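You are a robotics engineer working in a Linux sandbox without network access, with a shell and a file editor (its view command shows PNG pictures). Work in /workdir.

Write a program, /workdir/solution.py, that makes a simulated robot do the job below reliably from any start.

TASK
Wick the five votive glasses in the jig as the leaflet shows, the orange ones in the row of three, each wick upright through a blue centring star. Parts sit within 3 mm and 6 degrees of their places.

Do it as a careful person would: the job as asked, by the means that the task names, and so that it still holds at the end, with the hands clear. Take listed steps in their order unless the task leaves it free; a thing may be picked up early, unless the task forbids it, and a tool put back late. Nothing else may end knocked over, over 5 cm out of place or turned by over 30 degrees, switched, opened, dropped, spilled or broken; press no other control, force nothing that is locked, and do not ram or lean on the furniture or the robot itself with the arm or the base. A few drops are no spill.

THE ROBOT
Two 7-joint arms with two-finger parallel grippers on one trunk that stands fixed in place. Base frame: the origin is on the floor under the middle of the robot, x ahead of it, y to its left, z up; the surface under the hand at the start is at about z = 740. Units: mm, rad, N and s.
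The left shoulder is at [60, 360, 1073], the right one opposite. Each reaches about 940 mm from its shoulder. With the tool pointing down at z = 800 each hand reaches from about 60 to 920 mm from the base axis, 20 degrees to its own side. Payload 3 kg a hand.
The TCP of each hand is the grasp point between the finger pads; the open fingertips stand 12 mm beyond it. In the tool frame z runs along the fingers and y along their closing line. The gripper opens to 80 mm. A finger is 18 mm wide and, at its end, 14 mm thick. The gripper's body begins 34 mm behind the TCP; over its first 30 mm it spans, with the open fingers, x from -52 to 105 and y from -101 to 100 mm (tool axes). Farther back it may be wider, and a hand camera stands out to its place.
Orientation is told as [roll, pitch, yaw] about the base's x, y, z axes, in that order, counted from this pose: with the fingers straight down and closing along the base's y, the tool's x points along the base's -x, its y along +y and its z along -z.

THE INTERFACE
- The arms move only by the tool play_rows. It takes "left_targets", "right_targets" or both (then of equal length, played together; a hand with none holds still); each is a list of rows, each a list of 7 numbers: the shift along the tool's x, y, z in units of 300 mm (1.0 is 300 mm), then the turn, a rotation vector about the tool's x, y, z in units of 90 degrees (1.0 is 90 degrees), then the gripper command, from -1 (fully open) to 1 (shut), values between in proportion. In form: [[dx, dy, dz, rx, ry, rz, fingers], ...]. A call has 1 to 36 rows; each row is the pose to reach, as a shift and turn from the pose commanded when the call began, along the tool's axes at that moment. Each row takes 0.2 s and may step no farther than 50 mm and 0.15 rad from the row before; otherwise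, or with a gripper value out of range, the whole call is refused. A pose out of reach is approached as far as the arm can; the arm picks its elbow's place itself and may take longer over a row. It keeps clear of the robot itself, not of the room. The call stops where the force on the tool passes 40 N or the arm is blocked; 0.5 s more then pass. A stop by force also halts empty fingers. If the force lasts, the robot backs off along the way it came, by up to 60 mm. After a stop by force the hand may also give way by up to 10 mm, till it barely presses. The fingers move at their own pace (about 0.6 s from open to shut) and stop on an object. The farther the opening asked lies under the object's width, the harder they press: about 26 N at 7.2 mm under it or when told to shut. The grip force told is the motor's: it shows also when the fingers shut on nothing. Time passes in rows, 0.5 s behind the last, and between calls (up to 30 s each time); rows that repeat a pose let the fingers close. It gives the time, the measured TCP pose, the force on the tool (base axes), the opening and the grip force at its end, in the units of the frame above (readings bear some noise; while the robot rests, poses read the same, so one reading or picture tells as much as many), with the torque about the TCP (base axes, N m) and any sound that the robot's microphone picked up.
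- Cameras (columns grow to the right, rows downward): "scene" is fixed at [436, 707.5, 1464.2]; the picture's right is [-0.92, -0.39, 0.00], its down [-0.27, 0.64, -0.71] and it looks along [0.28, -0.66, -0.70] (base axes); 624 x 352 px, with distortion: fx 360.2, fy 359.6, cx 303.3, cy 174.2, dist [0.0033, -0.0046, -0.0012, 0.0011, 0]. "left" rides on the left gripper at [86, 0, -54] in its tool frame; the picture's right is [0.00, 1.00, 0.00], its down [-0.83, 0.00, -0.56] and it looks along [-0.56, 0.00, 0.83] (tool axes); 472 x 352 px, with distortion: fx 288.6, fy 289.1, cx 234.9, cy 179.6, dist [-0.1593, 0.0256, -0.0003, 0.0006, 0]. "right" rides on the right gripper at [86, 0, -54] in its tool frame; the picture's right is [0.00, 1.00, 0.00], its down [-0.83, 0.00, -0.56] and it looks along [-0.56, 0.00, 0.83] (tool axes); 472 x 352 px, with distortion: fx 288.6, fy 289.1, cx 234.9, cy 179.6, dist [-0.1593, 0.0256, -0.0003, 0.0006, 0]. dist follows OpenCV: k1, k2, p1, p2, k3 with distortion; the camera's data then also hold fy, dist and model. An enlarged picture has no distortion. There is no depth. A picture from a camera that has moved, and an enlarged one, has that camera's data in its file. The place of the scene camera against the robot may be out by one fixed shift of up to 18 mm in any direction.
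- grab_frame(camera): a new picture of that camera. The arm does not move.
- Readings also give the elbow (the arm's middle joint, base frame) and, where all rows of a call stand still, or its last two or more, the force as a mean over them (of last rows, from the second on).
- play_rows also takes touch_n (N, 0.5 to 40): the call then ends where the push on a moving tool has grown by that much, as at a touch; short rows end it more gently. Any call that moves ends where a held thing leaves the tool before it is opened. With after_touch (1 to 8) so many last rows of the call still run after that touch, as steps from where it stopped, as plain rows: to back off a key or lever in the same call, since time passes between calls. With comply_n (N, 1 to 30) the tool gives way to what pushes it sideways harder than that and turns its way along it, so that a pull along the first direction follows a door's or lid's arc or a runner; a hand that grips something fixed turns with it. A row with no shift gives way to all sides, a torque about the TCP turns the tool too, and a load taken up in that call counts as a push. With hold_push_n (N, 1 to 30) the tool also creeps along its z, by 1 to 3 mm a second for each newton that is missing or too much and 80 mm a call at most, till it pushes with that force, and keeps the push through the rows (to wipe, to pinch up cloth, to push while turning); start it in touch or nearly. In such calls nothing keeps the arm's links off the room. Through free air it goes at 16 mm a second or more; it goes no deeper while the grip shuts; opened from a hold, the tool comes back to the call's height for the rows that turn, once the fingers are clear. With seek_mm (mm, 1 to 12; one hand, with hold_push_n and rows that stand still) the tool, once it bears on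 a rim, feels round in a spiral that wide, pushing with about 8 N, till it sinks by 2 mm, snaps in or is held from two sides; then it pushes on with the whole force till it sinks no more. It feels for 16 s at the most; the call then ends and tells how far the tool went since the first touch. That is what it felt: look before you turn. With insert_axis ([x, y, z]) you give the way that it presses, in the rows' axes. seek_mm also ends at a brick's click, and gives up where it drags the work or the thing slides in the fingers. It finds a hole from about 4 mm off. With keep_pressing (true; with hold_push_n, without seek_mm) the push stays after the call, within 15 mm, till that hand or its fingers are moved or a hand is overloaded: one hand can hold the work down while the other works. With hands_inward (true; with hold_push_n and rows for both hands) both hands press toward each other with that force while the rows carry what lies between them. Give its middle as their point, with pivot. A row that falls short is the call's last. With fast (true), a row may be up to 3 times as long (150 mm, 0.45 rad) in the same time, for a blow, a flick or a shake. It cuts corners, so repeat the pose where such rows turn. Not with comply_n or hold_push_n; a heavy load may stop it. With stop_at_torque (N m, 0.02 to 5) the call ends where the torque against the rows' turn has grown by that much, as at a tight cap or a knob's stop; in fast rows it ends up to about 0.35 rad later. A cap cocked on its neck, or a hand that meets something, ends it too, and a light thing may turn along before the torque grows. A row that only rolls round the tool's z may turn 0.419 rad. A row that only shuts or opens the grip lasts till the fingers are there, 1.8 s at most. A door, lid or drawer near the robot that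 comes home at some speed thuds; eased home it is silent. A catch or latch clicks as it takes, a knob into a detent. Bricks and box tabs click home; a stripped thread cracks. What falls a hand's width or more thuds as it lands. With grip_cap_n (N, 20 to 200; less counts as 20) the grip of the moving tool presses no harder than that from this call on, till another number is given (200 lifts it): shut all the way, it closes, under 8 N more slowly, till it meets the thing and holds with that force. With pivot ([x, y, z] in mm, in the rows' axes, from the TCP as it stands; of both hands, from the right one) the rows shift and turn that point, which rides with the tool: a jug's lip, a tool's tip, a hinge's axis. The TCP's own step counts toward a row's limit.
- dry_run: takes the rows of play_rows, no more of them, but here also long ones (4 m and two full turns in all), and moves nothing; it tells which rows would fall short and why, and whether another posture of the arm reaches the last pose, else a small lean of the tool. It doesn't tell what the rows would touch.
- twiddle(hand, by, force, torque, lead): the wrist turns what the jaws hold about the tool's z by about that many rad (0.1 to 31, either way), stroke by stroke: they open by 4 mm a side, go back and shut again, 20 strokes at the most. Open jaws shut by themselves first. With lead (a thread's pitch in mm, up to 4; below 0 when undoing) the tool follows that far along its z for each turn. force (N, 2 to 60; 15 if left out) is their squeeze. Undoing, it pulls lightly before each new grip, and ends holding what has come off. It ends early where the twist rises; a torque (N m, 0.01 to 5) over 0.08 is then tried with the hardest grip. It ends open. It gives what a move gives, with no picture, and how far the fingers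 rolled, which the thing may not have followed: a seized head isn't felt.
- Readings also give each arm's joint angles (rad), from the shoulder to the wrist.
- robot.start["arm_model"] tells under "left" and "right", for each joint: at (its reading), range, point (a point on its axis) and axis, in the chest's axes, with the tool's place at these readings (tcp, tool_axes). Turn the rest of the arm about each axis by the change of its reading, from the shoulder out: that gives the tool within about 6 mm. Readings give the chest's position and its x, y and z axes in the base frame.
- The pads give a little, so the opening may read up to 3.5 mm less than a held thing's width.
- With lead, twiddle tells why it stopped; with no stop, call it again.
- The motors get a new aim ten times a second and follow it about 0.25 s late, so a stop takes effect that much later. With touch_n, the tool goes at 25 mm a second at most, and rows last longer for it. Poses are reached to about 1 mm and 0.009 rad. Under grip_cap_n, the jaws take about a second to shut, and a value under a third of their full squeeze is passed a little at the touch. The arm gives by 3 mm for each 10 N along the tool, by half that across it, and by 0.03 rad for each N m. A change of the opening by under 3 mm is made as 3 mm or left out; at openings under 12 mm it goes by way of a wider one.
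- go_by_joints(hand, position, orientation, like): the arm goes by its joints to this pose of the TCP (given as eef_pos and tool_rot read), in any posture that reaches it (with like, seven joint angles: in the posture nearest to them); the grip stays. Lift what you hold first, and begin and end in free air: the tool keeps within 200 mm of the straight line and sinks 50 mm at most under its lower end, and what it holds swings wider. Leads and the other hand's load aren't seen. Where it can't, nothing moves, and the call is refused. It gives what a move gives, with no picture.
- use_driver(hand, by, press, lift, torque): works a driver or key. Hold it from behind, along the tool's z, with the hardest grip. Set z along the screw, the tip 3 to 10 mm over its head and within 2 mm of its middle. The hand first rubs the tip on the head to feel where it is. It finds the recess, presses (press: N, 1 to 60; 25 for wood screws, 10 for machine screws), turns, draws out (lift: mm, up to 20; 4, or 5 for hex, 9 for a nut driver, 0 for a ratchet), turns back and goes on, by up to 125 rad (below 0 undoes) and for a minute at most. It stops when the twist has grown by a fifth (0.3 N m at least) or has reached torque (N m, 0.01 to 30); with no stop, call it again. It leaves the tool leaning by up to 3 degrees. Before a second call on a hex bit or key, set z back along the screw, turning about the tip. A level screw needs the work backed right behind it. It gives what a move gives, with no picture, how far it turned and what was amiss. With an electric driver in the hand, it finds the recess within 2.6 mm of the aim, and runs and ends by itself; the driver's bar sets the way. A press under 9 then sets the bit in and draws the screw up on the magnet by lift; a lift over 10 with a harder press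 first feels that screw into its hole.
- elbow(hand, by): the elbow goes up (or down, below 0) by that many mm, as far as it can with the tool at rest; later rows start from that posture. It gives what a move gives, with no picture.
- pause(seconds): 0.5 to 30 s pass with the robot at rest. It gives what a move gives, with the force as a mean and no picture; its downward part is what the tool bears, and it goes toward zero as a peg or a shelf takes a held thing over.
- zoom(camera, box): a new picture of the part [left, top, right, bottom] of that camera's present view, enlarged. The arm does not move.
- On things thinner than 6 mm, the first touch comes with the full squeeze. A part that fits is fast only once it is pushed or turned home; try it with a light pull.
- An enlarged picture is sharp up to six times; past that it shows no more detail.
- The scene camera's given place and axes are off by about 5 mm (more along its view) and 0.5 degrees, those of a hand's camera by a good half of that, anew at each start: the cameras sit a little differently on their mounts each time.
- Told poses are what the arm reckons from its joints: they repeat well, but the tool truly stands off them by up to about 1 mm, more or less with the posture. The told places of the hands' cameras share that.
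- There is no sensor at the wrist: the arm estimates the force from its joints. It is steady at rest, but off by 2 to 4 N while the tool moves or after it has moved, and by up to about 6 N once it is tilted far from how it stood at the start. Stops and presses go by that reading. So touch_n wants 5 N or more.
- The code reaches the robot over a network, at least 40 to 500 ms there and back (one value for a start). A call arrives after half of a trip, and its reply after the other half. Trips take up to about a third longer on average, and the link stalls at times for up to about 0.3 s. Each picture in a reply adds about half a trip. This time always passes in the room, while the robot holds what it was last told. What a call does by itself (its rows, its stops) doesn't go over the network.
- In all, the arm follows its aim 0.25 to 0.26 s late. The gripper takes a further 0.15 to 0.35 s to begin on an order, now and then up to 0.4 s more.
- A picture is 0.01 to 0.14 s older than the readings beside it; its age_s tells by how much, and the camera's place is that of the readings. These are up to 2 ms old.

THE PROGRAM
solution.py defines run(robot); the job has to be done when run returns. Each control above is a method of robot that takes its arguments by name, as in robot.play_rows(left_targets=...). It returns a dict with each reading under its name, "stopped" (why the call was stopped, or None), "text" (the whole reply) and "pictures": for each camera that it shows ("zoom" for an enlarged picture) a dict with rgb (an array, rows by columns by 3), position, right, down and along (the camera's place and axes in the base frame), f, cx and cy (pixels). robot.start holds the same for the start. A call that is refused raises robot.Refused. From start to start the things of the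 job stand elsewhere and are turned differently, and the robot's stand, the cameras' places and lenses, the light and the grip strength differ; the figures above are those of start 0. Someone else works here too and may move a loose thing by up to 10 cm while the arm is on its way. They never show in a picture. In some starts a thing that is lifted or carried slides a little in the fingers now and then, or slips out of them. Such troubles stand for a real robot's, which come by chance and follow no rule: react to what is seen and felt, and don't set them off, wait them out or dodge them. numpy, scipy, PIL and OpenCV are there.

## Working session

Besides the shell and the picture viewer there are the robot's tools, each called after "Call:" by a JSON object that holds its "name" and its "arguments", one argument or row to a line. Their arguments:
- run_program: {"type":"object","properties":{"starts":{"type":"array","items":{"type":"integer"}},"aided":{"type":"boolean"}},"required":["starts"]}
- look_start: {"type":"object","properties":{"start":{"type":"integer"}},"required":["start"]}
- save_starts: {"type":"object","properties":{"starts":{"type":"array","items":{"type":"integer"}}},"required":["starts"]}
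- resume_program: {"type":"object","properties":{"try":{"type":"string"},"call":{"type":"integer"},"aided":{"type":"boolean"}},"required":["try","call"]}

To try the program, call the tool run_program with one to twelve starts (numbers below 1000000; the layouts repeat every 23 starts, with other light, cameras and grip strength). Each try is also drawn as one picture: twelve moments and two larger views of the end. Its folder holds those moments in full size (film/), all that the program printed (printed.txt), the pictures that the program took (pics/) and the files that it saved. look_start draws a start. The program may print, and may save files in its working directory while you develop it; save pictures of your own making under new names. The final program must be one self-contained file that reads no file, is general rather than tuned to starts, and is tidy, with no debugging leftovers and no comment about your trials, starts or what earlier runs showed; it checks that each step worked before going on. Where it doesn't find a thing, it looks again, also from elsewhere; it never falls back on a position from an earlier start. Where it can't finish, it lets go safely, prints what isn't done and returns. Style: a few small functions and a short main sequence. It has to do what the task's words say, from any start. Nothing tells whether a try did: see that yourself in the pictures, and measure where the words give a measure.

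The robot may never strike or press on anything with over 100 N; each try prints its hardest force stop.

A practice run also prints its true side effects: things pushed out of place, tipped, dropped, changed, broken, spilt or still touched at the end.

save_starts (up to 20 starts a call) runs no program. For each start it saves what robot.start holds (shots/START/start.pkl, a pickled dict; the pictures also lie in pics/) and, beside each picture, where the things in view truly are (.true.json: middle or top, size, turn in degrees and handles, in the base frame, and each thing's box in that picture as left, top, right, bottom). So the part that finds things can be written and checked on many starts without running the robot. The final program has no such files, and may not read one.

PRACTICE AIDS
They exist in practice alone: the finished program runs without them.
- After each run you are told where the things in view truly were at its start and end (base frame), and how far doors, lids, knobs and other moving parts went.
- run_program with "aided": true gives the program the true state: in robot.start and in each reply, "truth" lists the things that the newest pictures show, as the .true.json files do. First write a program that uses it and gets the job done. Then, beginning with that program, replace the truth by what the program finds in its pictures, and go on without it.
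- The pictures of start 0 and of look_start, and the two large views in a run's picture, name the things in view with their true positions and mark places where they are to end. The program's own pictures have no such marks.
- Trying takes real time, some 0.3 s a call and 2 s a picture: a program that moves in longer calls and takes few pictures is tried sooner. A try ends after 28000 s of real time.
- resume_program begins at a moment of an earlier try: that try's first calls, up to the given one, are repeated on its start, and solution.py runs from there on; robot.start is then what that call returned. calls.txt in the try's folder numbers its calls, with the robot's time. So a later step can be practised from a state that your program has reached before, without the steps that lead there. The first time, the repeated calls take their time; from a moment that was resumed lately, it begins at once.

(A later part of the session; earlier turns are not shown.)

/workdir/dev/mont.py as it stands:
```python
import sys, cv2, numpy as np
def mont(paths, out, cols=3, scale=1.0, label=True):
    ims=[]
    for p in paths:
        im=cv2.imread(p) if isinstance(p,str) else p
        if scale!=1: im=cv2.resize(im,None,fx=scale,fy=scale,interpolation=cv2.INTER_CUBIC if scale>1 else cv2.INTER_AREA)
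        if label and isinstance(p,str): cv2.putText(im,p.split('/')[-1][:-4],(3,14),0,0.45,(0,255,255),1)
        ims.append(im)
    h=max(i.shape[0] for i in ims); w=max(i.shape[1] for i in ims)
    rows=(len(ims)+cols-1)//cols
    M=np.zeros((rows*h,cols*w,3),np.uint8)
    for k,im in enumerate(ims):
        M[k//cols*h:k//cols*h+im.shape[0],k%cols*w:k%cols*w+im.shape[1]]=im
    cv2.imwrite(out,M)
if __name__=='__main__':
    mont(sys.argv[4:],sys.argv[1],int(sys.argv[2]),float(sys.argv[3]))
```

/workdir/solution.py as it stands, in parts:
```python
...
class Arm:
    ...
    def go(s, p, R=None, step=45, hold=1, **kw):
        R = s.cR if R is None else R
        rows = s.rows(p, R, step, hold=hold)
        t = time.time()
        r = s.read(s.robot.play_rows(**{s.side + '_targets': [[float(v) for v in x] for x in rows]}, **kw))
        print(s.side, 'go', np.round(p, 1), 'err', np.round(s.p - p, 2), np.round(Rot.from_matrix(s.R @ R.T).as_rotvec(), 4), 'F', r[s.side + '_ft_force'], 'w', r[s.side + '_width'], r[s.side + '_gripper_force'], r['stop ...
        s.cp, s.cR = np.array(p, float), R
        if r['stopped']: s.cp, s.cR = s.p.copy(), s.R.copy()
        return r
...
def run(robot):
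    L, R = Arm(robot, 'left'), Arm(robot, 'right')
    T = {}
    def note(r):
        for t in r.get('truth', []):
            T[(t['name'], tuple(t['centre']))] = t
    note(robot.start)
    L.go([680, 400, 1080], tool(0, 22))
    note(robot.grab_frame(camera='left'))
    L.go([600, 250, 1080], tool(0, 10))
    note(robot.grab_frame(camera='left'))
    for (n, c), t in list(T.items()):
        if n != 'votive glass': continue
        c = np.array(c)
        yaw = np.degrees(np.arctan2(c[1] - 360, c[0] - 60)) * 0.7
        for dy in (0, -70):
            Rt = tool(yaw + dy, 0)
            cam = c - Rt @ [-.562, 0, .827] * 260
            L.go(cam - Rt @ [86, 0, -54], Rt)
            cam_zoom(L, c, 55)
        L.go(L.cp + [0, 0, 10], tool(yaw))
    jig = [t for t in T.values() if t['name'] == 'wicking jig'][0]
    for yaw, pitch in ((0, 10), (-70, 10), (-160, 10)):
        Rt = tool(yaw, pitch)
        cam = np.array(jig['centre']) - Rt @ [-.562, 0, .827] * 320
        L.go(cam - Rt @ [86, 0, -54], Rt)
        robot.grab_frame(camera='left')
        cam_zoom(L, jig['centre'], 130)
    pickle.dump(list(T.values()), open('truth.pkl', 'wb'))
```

View /workdir/pics/m_005_start0.png

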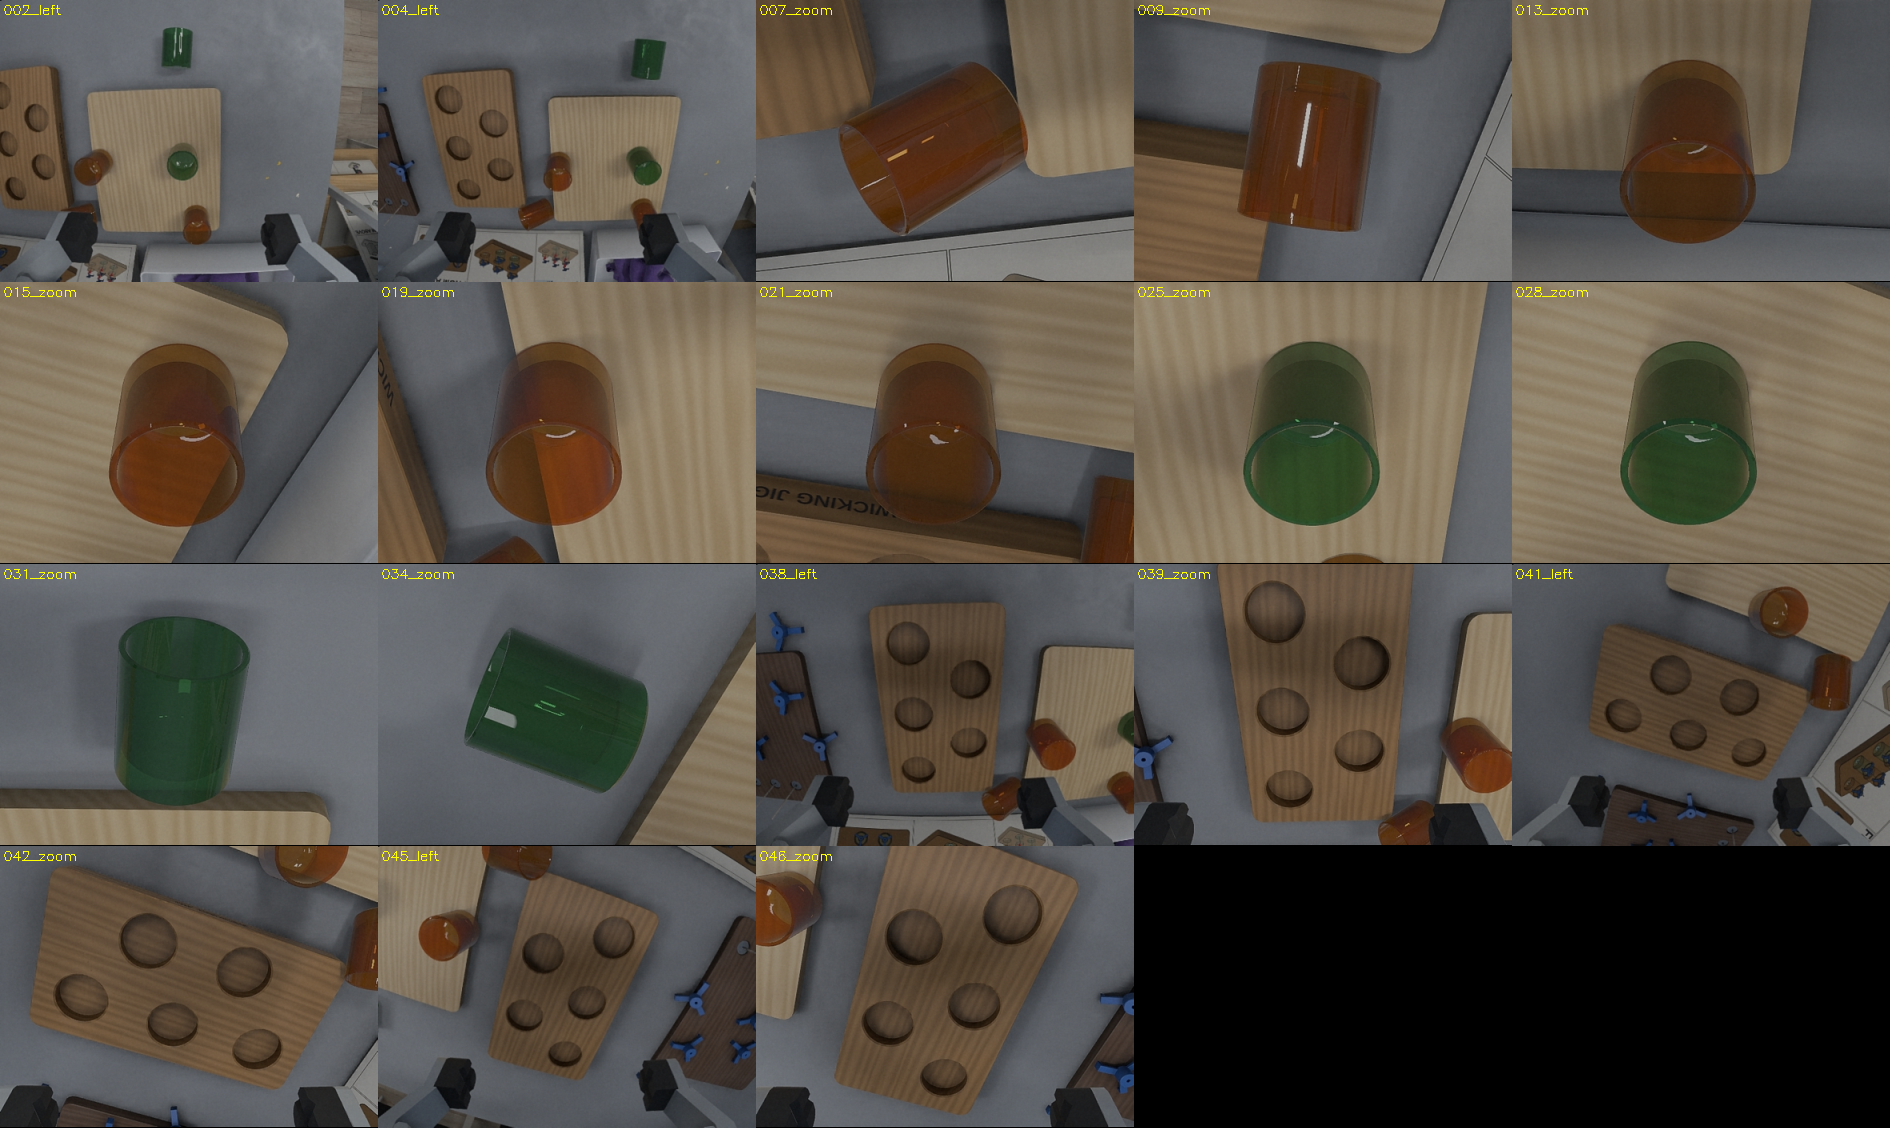

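View /workdir/pics/m_005_start3.png

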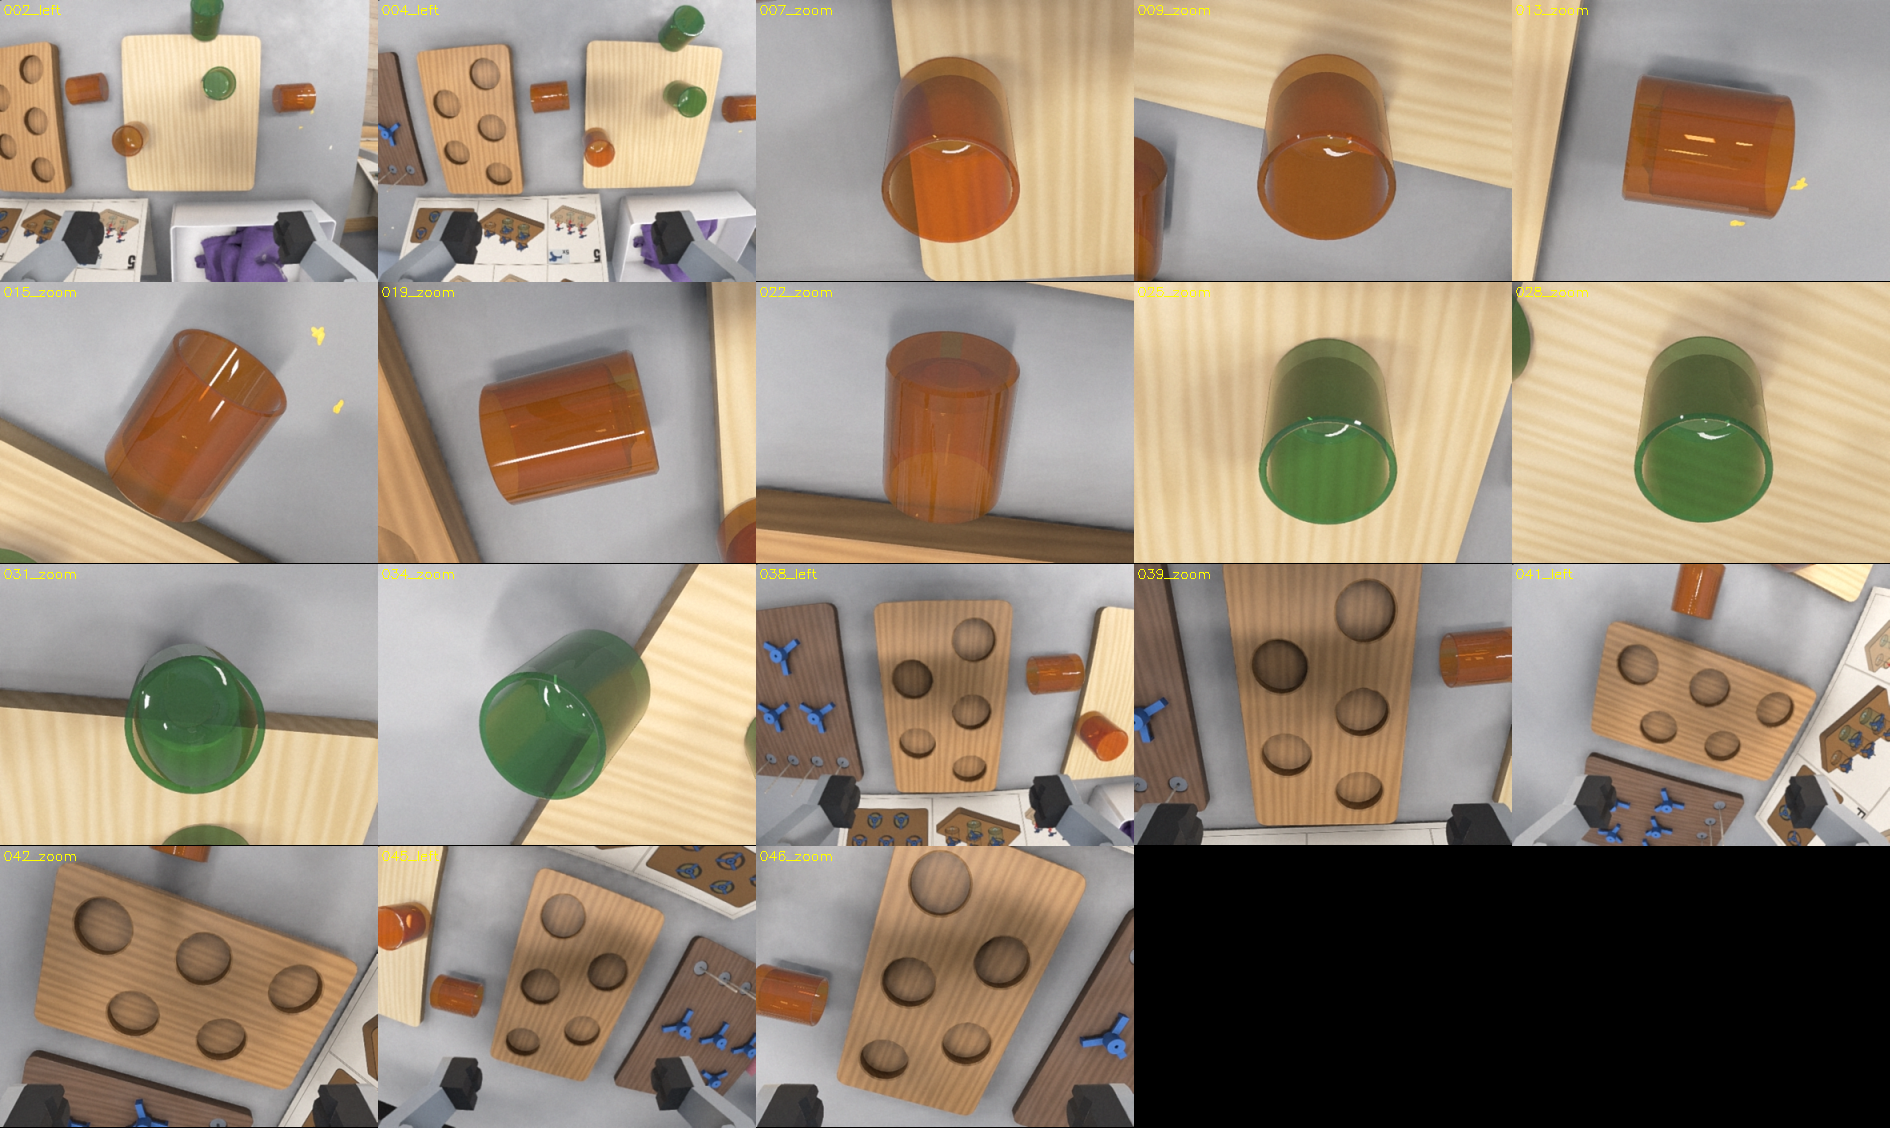

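View /workdir/pics/m_005_start6.png

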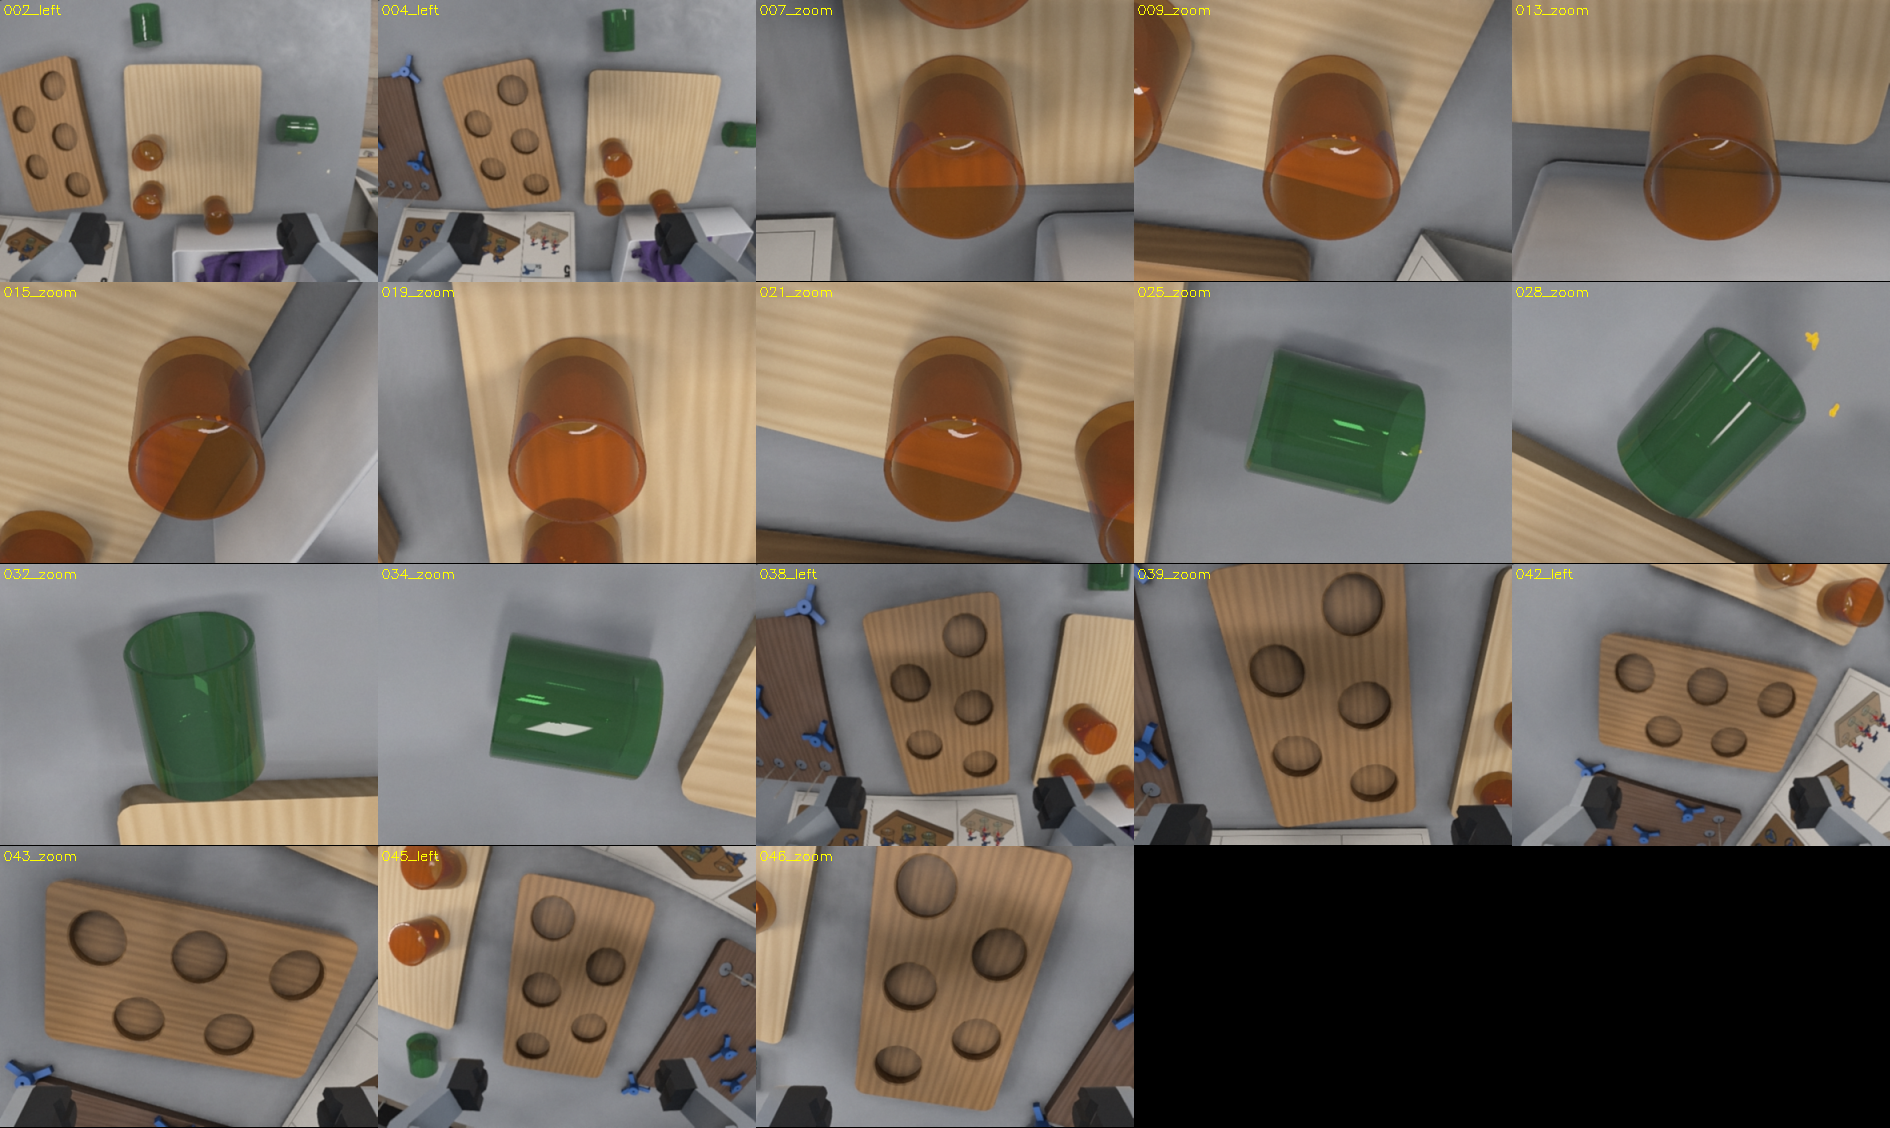

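```bash
cd /workdir; python3 - <<'EOF'
import pickle, numpy as np
for s in range(20):
    d=pickle.load(open(f'shots/{s}/start.pkl','rb'))
    p=d['pictures']['left']
    if s<2: print({k:v for k,v in p.items() if k!='rgb'}, p['rgb'].dtype)
    print(s,d['left_eef_pos'],d['right_eef_pos'],d['left_tool_rot'],d['chest position'],p['f'],p['rgb'].shape[:2],np.round(p['dist'][:2],3),np.round(p['position']-d['left_eef_pos'],1),np.round(p['along'],3), d['arm_model']['left']['point'][0])
EOF
```

```text
{'position': array([ 440.7,  101.2, 1125.5]), 'right': array([5.e-04, 1.e+00, 9.e-04]), 'down': array([ 0.8271, -0.001 ,  0.562 ]), 'along': array([ 5.620e-01,  4.000e-04, -8.271e-01]), 'f': 288.6, 'cx': 234.9, 'cy': 179.6, 'fy': 289.1, 'dist': array([-0.1593,  0.0256, -0.0003,  0.0006,  0.    ]), 'model': 'radial', 'age_s': 0.12} uint8
0 [527.1, 101.5, 1070.7] [520.5, -317.0, 1041.9] [0.0, 0.0, 0.0] [-0.1, -0.0, 1073.1] 288.6 (352, 472) [-0.159  0.026] [-86.4  -0.3  54.8] [ 0.562  0.    -0.827] [60.0, 360.0, 0.0]
{'position': array([ 452.3,  146. , 1113.4]), 'right': array([-0.e+00,  1.e+00, -4.e-04]), 'down': array([8.261e-01, 3.000e-04, 5.636e-01]), 'along': array([ 5.636e-01, -3.000e-04, -8.261e-01]), 'f': 288.6, 'cx': 234.9, 'cy': 179.6, 'fy': 289.1, 'dist': array([-0.1593,  0.0256, -0.0003,  0.0006,  0.    ]), 'model': 'radial', 'age_s': 0.033} uint8
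1 [538.5, 145.7, 1058.9] [486.0, -283.0, 1082.0] [0.0, 0.0, 0.0] [0.2, -0.1, 1073.1] 288.6 (352, 472) [-0.159  0.026] [-86.2   0.3  54.5] [ 0.564 -0.    -0.826] [60.0, 360.0, 0.0]
2 [631.0, 117.9, 1046.9] [496.3, -410.6, 1084.3] [0.0, 0.0, 0.0] [-0.0, -0.0, 1073.1] 288.6 (352, 472) [-0.159  0.026] [-86.6   0.2  54.8] [ 0.562  0.    -0.827] [60.0, 360.0, 0.0]
3 [551.5, 94.9, 1019.7] [580.0, -313.5, 1082.1] [-0.002, 0.0, 0.003] [-0.1, -0.0, 1072.9] 288.6 (352, 472) [-0.159  0.026] [-85.8   0.   54.7] [ 0.562  0.    -0.827] [60.0, 360.0, 0.0]
4 [631.2, 139.8, 1094.0] [567.8, -379.0, 1034.7] [0.0, 0.0, 0.002] [0.1, -0.1, 1073.0] 288.6 (352, 472) [-0.159  0.026] [-86.5  -0.1  54.7] [ 0.563  0.001 -0.827] [60.0, 360.0, 0.0]
5 [582.6, 129.5, 1047.0] [503.1, -264.0, 990.3] [0.0, 0.0, 0.0] [-0.0, 0.1, 1073.0] 288.6 (352, 472) [-0.159  0.026] [-86.5   0.   54.9] [ 0.563  0.002 -0.826] [60.0, 360.0, 0.0]
6 [649.6, 236.3, 1008.1] [577.8, -284.1, 1073.8] [0.0, 0.002, 0.002] [0.0, 0.2, 1072.9] 288.6 (352, 472) [-0.159  0.026] [-86.    0.2  55. ] [ 0.562 -0.    -0.827] [60.0, 360.0, 0.0]
7 [622.3, 193.4, 991.7] [489.2, -217.3, 999.4] [0.002, 0.0, -0.005] [0.0, 0.1, 1072.9] 288.6 (352, 472) [-0.159  0.026] [-87.9   0.5  53.3] [ 0.563 -0.003 -0.827] [60.0, 360.0, 0.0]
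8 [640.4, 182.4, 1028.6] [497.9, -366.5, 1054.8] [0.0, 0.0, 0.002] [-0.3, 0.1, 1073.0] 288.6 (352, 472) [-0.159  0.026] [-85.9  -0.4  54.9] [ 0.562  0.003 -0.827] [60.0, 360.0, 0.0]
9 [482.3, 52.9, 1011.9] [549.6, -432.5, 1022.5] [0.0, 0.0, 0.0] [0.1, 0.1, 1073.0] 288.6 (352, 472) [-0.159  0.026] [-86.2  -0.3  54.6] [ 0.563  0.    -0.827] [60.0, 360.0, 0.0]
10 [631.3, 142.1, 1024.5] [552.9, -271.6, 1004.6] [0.0, 0.002, 0.002] [0.1, 0.1, 1072.9] 288.6 (352, 472) [-0.159  0.026] [-86.   -0.3  54.5] [ 0.561 -0.001 -0.828] [60.0, 360.0, 0.0]
11 [578.6, 123.4, 1033.8] [485.1, -260.1, 1023.7] [0.0, 0.0, 0.002] [0.1, -0.1, 1072.9] 288.6 (352, 472) [-0.159  0.026] [-86.5  -0.8  54.6] [ 0.561  0.    -0.828] [60.0, 360.0, 0.0]
12 [585.2, 139.9, 994.1] [512.1, -393.6, 1004.7] [0.0, 0.0, -0.002] [-0.0, -0.1, 1072.9] 288.6 (352, 472) [-0.159  0.026] [-86.2  -0.2  55. ] [ 0.562 -0.    -0.828] [60.0, 360.0, 0.0]
13 [540.0, 140.1, 1030.1] [447.1, -276.3, 986.6] [-0.002, 0.0, 0.0] [-0.0, -0.1, 1073.0] 288.6 (352, 472) [-0.159  0.026] [-86.1   0.2  54.7] [ 0.562 -0.    -0.828] [60.0, 360.0, 0.0]
14 [508.9, 161.7, 1000.3] [567.3, -345.9, 1045.6] [0.0, 0.0, 0.0] [0.1, -0.1, 1072.8] 288.6 (352, 472) [-0.159  0.026] [-86.1   0.   54.5] [ 0.563 -0.001 -0.826] [60.0, 360.0, 0.0]
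15 [555.4, 121.3, 1036.7] [569.3, -340.3, 1091.6] [0.0, 0.002, -0.002] [-0.1, -0.1, 1072.9] 288.6 (352, 472) [-0.159  0.026] [-86.6   0.1  54.7] [ 0.562 -0.001 -0.827] [60.0, 360.0, 0.0]
16 [495.4, 177.1, 1066.5] [473.1, -256.9, 994.1] [-0.002, 0.0, 0.002] [-0.1, -0.1, 1073.0] 288.6 (352, 472) [-0.159  0.026] [-86.5  -0.2  54.9] [ 0.562  0.001 -0.827] [60.0, 360.0, 0.0]
17 [526.7, 117.4, 1013.4] [526.2, -298.9, 996.6] [0.0, 0.0, 0.002] [0.0, 0.0, 1073.1] 288.6 (352, 472) [-0.159  0.026] [-86.2  -0.3  54.8] [ 0.564  0.002 -0.826] [60.0, 360.0, 0.0]
18 [568.0, 166.3, 987.6] [547.9, -374.6, 1056.9] [0.0, 0.0, 0.0] [-0.1, 0.1, 1072.8] 288.6 (352, 472) [-0.159  0.026] [-86.4   0.1  55.1] [ 0.563  0.    -0.827] [60.0, 360.0, 0.0]
19 [619.2, 230.3, 1075.1] [473.2, -205.1, 1095.9] [0.0, -0.002, 0.002] [0.1, 0.2, 1073.0] 288.6 (352, 472) [-0.159  0.026] [-86.4   0.   54.5] [ 0.562 -0.002 -0.827] [60.0, 360.0, 0.0]
```

```bash
mkdir -p /workdir/src; cd /workdir; cat > src/a_geometry.py <<'EOF'
import itertools
from dataclasses import dataclass, replace

import cv2
import numpy as np
from scipy import ndimage, optimize
from scipy.spatial.transform import Rotation

UP = np.array([0.0, 0.0, 1.0])
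POINTING_DOWN = np.diag([-1.0, 1.0, -1.0])
TABLE, BOARD = 740.0, 754.0


class Trouble(Exception):
    """A step did not go as planned."""


# ---------------------------------------------------------------- geometry

def norm(v):
    return np.linalg.norm(v, axis=-1)


def unit(v):
    v = np.asarray(v, float)
    return v / np.maximum(norm(v), 1e-9)[..., None]


def dot(a, b):
    return np.sum(a * b, axis=-1)


def turn(vector):
    """Rotation matrices from rotation vectors."""
    vector = np.array(vector, float)
    return Rotation.from_rotvec(vector.reshape(-1, 3)).as_matrix().reshape(vector.shape + (3,))


def yawed(angle):
    return turn(np.multiply.outer(angle, UP))


def swing(a, b):
    """The shortest rotation vector that takes direction a to direction b."""
    axis = np.cross(a, b) + [1e-8, 0, 0]
    return unit(axis) * np.arctan2(norm(axis), dot(a, b))[..., None]


def wrap(angle, period=2 * np.pi):
    return (angle + period / 2) % period - period / 2


def grid(*axes):
    """All combinations of the values, as one flat array per axis."""
    return [a.ravel() for a in np.meshgrid(*axes, indexing="ij")]


def circle(radius, z, count=32):
    angle = np.arange(count) * 2 * np.pi / count
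    return np.c_[radius * np.cos(angle), radius * np.sin(angle), np.full(count, float(z))]


def block(xs, ys, zs):
    return np.stack(grid(xs, ys, zs), axis=1).astype(float)


@dataclass
class Pose:
    """A position p and axes R; both may have leading dimensions to hold many poses."""
    p: np.ndarray
    R: np.ndarray

    def __matmul__(self, other):
        return Pose(self.p + (self.R @ other.p[..., None])[..., 0], self.R @ other.R)

    def __getitem__(self, index):
        return Pose(self.p[index], self.R[index])

    def inverse(self):
        back = np.swapaxes(self.R, -1, -2)
        return Pose(-(back @ self.p[..., None])[..., 0], back)

    def carry(self, points):
        return self.p[..., None, :] + points @ np.swapaxes(self.R, -1, -2)

    def shifted(self, shift):
        return Pose(self.p + shift, self.R)

    def nudged(self, step):
        """Shifted by step[:3] and turned by step[3:], along and about its own axes."""
        return self @ Pose(np.asarray(step[:3], float), turn(step[3:]))

    @property
    def axis(self):
        return self.R[..., 2]

    @property
    def tilt(self):
        return np.degrees(np.arccos(np.clip(self.axis[..., 2], -1, 1)))


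def hand_axes(yaw, pitch=0.0):
    """Tool axes pointing down; a positive pitch points the fingers away from the camera's side."""
    return yawed(yaw) @ turn(np.multiply.outer(pitch, [0.0, -1.0, 0.0])) @ POINTING_DOWN


def blend(start, goal, shares, long_way=False):
    """Tool poses along a straight line; lean and yaw change separately."""
    leans = [swing(-UP, pose.axis) for pose in (start, goal)]
    levelled = [turn(-lean) @ pose.R @ POINTING_DOWN for lean, pose in zip(leans, (start, goal))]
    first, last = (np.arctan2(R[1, 0], R[0, 0]) for R in levelled)
    change = wrap(last - first)
    change -= long_way * np.copysign(2 * np.pi, change)
    share = np.asarray(shares)[:, None]
    lean = turn(leans[0] + share * (leans[1] - leans[0]))
    return Pose(start.p + share * (goal.p - start.p), lean @ hand_axes(first + share[:, 0] * change))

EOF
cat > dev/collect.py <<'EOF'
import pickle
LENS = Pose(np.array([86.0, 0, -54]), np.array([[0, -.8267, -.5627], [1, 0, 0], [0, -.5627, .8267]]))
class Arm:
    def __init__(s, robot, side):
        s.robot, s.side, s.fingers = robot, side, -1.0
        s.lens = robot.start['pictures'][side]
        m = robot.start['arm_model'][side]
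        s.shoulder = np.add(robot.start['chest position'], m['point'][0])
        s.sense = np.sign(np.dot(m['axis'][6], m['tool_axes'][2]))
        s.range = m['range'][6]
        s.note(robot.start)
    def note(s, r):
        s.r = r
        s.pose = Pose(np.array(r[s.side + '_eef_pos'], float), Rotation.from_euler('xyz', r[s.side + '_tool_rot']).as_matrix() @ POINTING_DOWN)
        return r
    def posture(s, pose):
        z = pose.axis
        flange = pose.p - 207 * z - s.shoulder
        out = unit(flange - dot(flange, z)[..., None] * z)
        for _ in range(8):
            wrist = flange - 88 * out
            span = norm(wrist); level = unit(wrist * [1, 1, 0])
            dip = np.arccos(np.clip((span ** 2 + 392.7 ** 2 - 326.6 ** 2) / (2 * span * 392.7), -1, 1))
            slope = np.arcsin(wrist[..., 2] / span) - dip - 0.212
            fore = np.cos(slope)[..., None] * level + np.sin(slope)[..., None] * UP
            out = unit(fore - dot(fore, z)[..., None] * z)
        bend = np.arccos(dot(fore, z))
        twist = np.arccos(np.clip(dot(np.cross(out, z), np.cross(UP, level)), -1, 1))
        roll = s.sense * np.arctan2(dot(pose.R[..., 1], out), -dot(pose.R[..., 0], out))
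        mid = np.mean(s.range)
        return span, twist, bend, mid + wrap(roll - mid)
    def ok(s, pose):
        span, twist, bend, roll = s.posture(pose)
        return (span < 705) & (span > 230) & (twist < 2.4) & (bend > .15) & (roll > s.range[0] + .25) & (roll < s.range[1] - .25)
    def go(s, goal):
        sh = np.linspace(0, 1, 25)
        lw = not s.ok(blend(s.pose, goal, sh)).all() and s.ok(blend(s.pose, goal, sh, True)).all()
        path = blend(s.pose, goal, sh, lw)
        ang = Rotation.from_matrix(np.swapaxes(path.R[:-1], 1, 2) @ path.R[1:]).magnitude().max() * 24
        n = int(max(norm(goal.p - s.pose.p) / 42, ang / .125)) + 3
        w = np.minimum(1, np.minimum(np.arange(n) + 1, n - np.arange(n)) / 2.5)
        path = blend(s.pose, goal, np.cumsum(w) / w.sum(), lw)
        for k in range(0, n, 20):
            rel = s.pose.inverse() @ path[k:k + 20]
            rows = np.c_[rel.p / 300, Rotation.from_matrix(rel.R).as_rotvec() / (np.pi / 2), np.full(len(rel.p), s.fingers)]
            r = s.note(s.robot.play_rows(**{s.side + '_targets': rows.tolist()}))
        LOG.write(f"{s.side} {goal.p.round()} err {(s.pose.p - goal.p).round(1)} {r['stopped']} q {r[s.side + '_joint angles']} model {np.round(s.posture(goal), 2)}\n")
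    def shot(s, tag, point=None, radius=None):
        h, w = s.lens['rgb'].shape[:2]
        box = [0, 0, w, h]
        if point is not None:
            c = (s.pose @ LENS).inverse().carry(np.array([point], float))[0]
            xy = c[:2] / c[2]; r2 = xy @ xy
            uv = xy * (1 + s.lens['dist'][0] * r2 + s.lens['dist'][1] * r2 * r2) * s.lens['f'] + [s.lens['cx'], s.lens['cy']]
            half = np.clip(radius * s.lens['f'] / c[2], h / 12, h / 2) * np.array([w / h, 1])
            uv = np.clip(uv, half, [w, h] - half)
            box = [int(round(v)) for v in (*(uv - half), *(uv + half))]
        r = s.robot.zoom(camera=s.side, box=box)
        for t in r.get('truth', []): TRUTH[(t['name'], tuple(t['centre']))] = t
        DATA.append(dict(tag=tag, side=s.side, pic=r['pictures']['zoom'], p=s.pose.p, R=s.pose.R, box=box, point=point, truth=r.get('truth')))
    def view(s, tag, point, dist, radius, yaw, pitches=(0, .15, .3, .45)):
        az = np.arctan2(*(np.array(point) - s.shoulder)[1::-1])
        for pitch in pitches:
            for k in (1, .7, .4):
                R = hand_axes(az + yaw * k, pitch)
                for off in (0, .3):
                    pose = Pose(point - R @ (LENS.p + (LENS.axis - off * LENS.R[:, 1] * -1) * dist), R)
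                    if s.ok(pose) and pose.p[2] > 860:
                        s.go(pose); s.shot(tag, point, radius); return
DATA, TRUTH = [], {}
def run(robot):
    global LOG
    LOG = open('log.txt', 'w')
    L, R = Arm(robot, 'left'), Arm(robot, 'right')
    P = lambda x, y, z, yaw=0., pitch=0.: Pose(np.array([x, y, z], float), hand_axes(yaw, pitch))
    things = lambda n: [np.array(t['centre']) for t in TRUTH.values() if t['name'] == n]
    R.go(P(430, -360, 1080))
    for pose in (P(560, 500, 1120, 0, -.35), P(690, 480, 1100, 0, -.35), P(690, 250, 1100, 0, -.35), P(560, 250, 1120, 0, -.35), P(620, 50, 1120, 0, -.35)):
        L.go(pose); L.shot('survey')
    jig = things('wicking jig')[0]
    for yaw, pitch in ((.5, -.2), (-.8, -.3), (-2.2, -.2), (0, .2)):
        L.view('jig', jig, 330, 175, yaw, (pitch,) + (0, .15, .3))
    L.view('pocket', jig + [0, 0, 15], 220, 70, 0)
    L.go(Pose(L.pose.p + [0, 0, 60], L.pose.R))
    for c in things('votive glass'):
        for yaw in (.9, 0, -1.0): L.view('glass', c, 240, 60, yaw)
    L.go(P(430, 400, 1080))
    for pose in (P(620, -30, 1100, 0, -.35), P(560, -250, 1100, 0, -.35), P(690, -250, 1080, 0, -.35), P(680, -120, 980, 0, 0), P(680, -300, 980, 0, 0)):
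        R.go(pose); R.shot('survey')
    for yaw, pitch in ((-.5, -.2), (.8, -.3), (1.8, -.2), (0, .2)):
        R.view('jig', jig, 330, 175, yaw, (pitch,) + (0, .15, .3))
    for c in things('wick centring star'):
        for yaw in (-.8, .6): R.view('star', c, 220, 45, yaw)
    w = things('votive wick')
    for c in (w[0], w[3]):
        for yaw in (-.7, .6): R.view('wick', c, 220, 60, yaw, (.2, .3, .45))
    pickle.dump(dict(views=DATA, truth=list(TRUTH.values())), open('data.pkl', 'wb'))
    LOG.close()
EOF
cat src/a_geometry.py dev/collect.py > solution.py
```

```text
(no output)
```

Call:
{"name": "run_program", "arguments": {
  "starts": [0,4],
  "aided": true
}}

```text
start 0: the program ran to its end; ended at 153 s after 99 calls; force stops 0; side effects: none; picture: runs/006_start0/film.png
truly, at the start (base frame, mm): wicking jig middle [704.0, 87.0, 755.0], turned -178.0 degrees; votive glass middle [852.0, 193.0, 777.0], turned 133.0 degrees; votive wick middle [858.0, -133.0, 792.0], turned 90.0 degrees; wick centring star middle [759.0, -95.0, 758.0], turned 26.0 degrees; votive glass middle [852.0, 423.0, 784.0], turned -162.0 degrees; votive wick middle [858.0, -179.0, 792.0], turned 90.0 degrees; wick centring star middle [773.0, -225.0, 765.0], turned -90.0 degrees; votive glass middle [741.0, 241.0, 784.0], turned 93.0 degrees; votive wick middle [858.0, -225.0, 792.0], turned 90.0 degrees; wick centring star middle [704.0, -248.0, 764.0], turned 105.0 degrees; votive glass middle [729.0, 397.0, 784.0], turned 180.0 degrees; votive wick middle [858.0, -271.0, 792.0], turned 90.0 degrees; wick centring star middle [678.0, -142.0, 764.0], turned 126.0 degrees; votive glass middle [543.0, 387.0, 765.0], turned 87.0 degrees; votive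 wick middle [858.0, -317.0, 792.0], turned 90.0 degrees; wick centring star middle [590.0, -122.0, 750.0], turned -1.0 degrees
truly, at the end (base frame, mm): wicking jig middle [704.0, 87.0, 755.0], turned -178.0 degrees; votive glass middle [852.0, 193.0, 777.0], turned 133.0 degrees; votive wick middle [858.0, -133.0, 792.0], turned 90.0 degrees; wick centring star middle [759.0, -95.0, 758.0], turned 26.0 degrees; votive glass middle [852.0, 423.0, 784.0], turned -162.0 degrees; votive wick middle [858.0, -179.0, 792.0], turned 90.0 degrees; wick centring star middle [773.0, -225.0, 765.0], turned -90.0 degrees; votive glass middle [741.0, 241.0, 784.0], turned 93.0 degrees; votive wick middle [858.0, -225.0, 792.0], turned 90.0 degrees; wick centring star middle [704.0, -248.0, 764.0], turned 105.0 degrees; votive glass middle [729.0, 397.0, 784.0], turned 180.0 degrees; votive wick middle [858.0, -271.0, 792.0], turned 90.0 degrees; wick centring star middle [678.0, -142.0, 764.0], turned 126.0 degrees; votive glass middle [543.0, 387.0, 765.0], turned 87.0 degrees; votive wick middle [858.0, -317.0, 792.0], turned 90.0 degrees; wick centring star middle [590.0, -122.0, 750.0], turned -1.0 degrees

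start 4: the program ran to its end; ended at 151 s after 100 calls; force stops 0; side effects: none; picture: runs/006_start4/film.png
truly, at the start (base frame, mm): wicking jig middle [628.0, 115.0, 755.0], turned -90.0 degrees; votive glass middle [732.0, 397.0, 784.0], turned -88.0 degrees; votive wick middle [758.0, -83.0, 792.0], turned 90.0 degrees; wick centring star middle [809.0, -141.0, 755.0], turned -170.0 degrees; votive glass middle [755.0, 475.0, 784.0], turned -13.0 degrees; votive wick middle [758.0, -129.0, 792.0], turned 90.0 degrees; wick centring star middle [663.0, -92.0, 764.0], turned 114.0 degrees; votive glass middle [751.0, 225.0, 765.0], turned 179.0 degrees; votive wick middle [758.0, -175.0, 792.0], turned 90.0 degrees; wick centring star middle [701.0, -230.0, 765.0], turned 117.0 degrees; votive glass middle [628.0, 528.0, 784.0], turned -153.0 degrees; votive wick middle [758.0, -221.0, 792.0], turned 90.0 degrees; wick centring star middle [584.0, -135.0, 764.0], turned -90.0 degrees; votive glass middle [513.0, 381.0, 784.0], turned 44.0 degrees; votive wick middle [758.0, -267.0, 792.0], turned 90.0 degrees; wick centring star middle [570.0, -255.0, 764.0], turned -76.0 degrees
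truly, at the end (base frame, mm): wicking jig middle [628.0, 115.0, 755.0], turned -90.0 degrees; votive glass middle [732.0, 397.0, 784.0], turned -88.0 degrees; votive wick middle [758.0, -83.0, 792.0], turned 90.0 degrees; wick centring star middle [809.0, -141.0, 755.0], turned -170.0 degrees; votive glass middle [755.0, 475.0, 784.0], turned -13.0 degrees; votive wick middle [758.0, -129.0, 792.0], turned 90.0 degrees; wick centring star middle [663.0, -92.0, 764.0], turned 114.0 degrees; votive glass middle [751.0, 225.0, 765.0], turned 179.0 degrees; votive wick middle [758.0, -175.0, 792.0], turned 90.0 degrees; wick centring star middle [701.0, -230.0, 765.0], turned 117.0 degrees; votive glass middle [628.0, 528.0, 784.0], turned -153.0 degrees; votive wick middle [758.0, -221.0, 792.0], turned 90.0 degrees; wick centring star middle [584.0, -135.0, 764.0], turned -90.0 degrees; votive glass middle [513.0, 381.0, 784.0], turned 44.0 degrees; votive wick middle [758.0, -267.0, 792.0], turned 90.0 degrees; wick board middle [658.0, -175.0, 747.0], turned -90.0 degrees
```

```bash
cd /workdir; d=runs/006_start0; ls $d; awk 'NR%4==1' $d/log.txt | cut -c1-200; python3 dev/mont.py pics/m.png 8 0.5 $(ls $d/pics/*.png | grep -v /000_)
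```

```text
calls.txt
data.pkl
film
film.png
log.txt
pics
printed.txt
solution.py
right [ 430. -360. 1080.] err [-0.1 -0.4 -0.1] None q [-0.012, -0.564, 0.01, 2.597, 0.007, 1.107, -0.007] model [354.02   0.     1.11   0.  ]
left [ 560.  250. 1120.] err [-0.7  0.1 -0.7] None q [0.274, 0.073, -0.086, 1.808, 0.068, 1.597, 0.178] model [5.6762e+02 6.0000e-02 1.6100e+00 1.8000e-01]
left [750. 115. 989.] err [-0.5 -0.1 -0.7] None q [0.157, 0.602, 0.278, 1.473, -0.386, 0.997, -2.019] model [ 6.2995e+02  1.9000e-01  9.6000e-01 -2.1300e+00]
left [814. 162. 921.] err [-0.4  0.1 -1.1] None q [0.335, 0.951, -0.138, 0.998, 0.117, 1.204, 0.901] model [694.18   0.     1.2    0.95]
left [803. 419. 928.] err [ 0.1  0.6 -0.5] None q [-0.037, 0.773, -0.063, 1.286, 0.054, 1.08, -0.028] model [660.5    0.     1.08   0.  ]
left [722. 286. 928.] err [-0.2  0.1  0.5] None q [-0.031, 0.511, 0.162, 1.735, -0.108, 0.904, -0.99] model [581.54   0.     0.9   -1.06]
left [515. 347. 909.] err [-0.  -0.4 -0.2] None q [0.131, 0.003, -0.101, 2.546, -0.003, 0.588, 0.991] model [369.54   0.     0.59   0.98]
right [ 620.  -30. 1100.] err [ 0.1  0.6 -0.4] None q [0.283, 0.567, 0.291, 1.176, 0.026, 1.716, 0.559] model [6.7557e+02 1.6000e-01 1.7300e+00 4.8000e-01]
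right [ 680. -300.  980.] err [-0.7 -0.2  0.8] None q [-0.005, 0.314, 0.11, 1.89, -0.04, 0.941, 0.122] model [5.4699e+02 0.0000e+00 9.4000e-01 1.0000e-01]
right [588.   7. 950.] err [0.4 1.2 0.5] None q [0.248, 0.365, 0.374, 1.995, -0.223, 0.618, 0.155] model [519.17   0.     0.6    0.  ]
right [ 746. -252.  893.] err [ 0.4 -0.2  0.7] None q [-0.091, 0.672, 0.298, 1.59, -0.237, 0.923, -0.492] model [607.49   0.     0.89  -0.63]
right [ 656. -173.  892.] err [-1.2  0.1  0. ] None q [-0.031, 0.48, 0.36, 1.927, -0.243, 0.777, -0.476] model [537.21   0.     0.76  -0.63]
right [ 818. -181.  910.] err [ 0.8 -0.7  0.3] None q [-0.059, 0.862, 0.384, 1.292, -0.215, 0.869, -0.576] model [ 6.6044e+02  1.6000e-01  8.8000e-01 -7.6000e-01]
```

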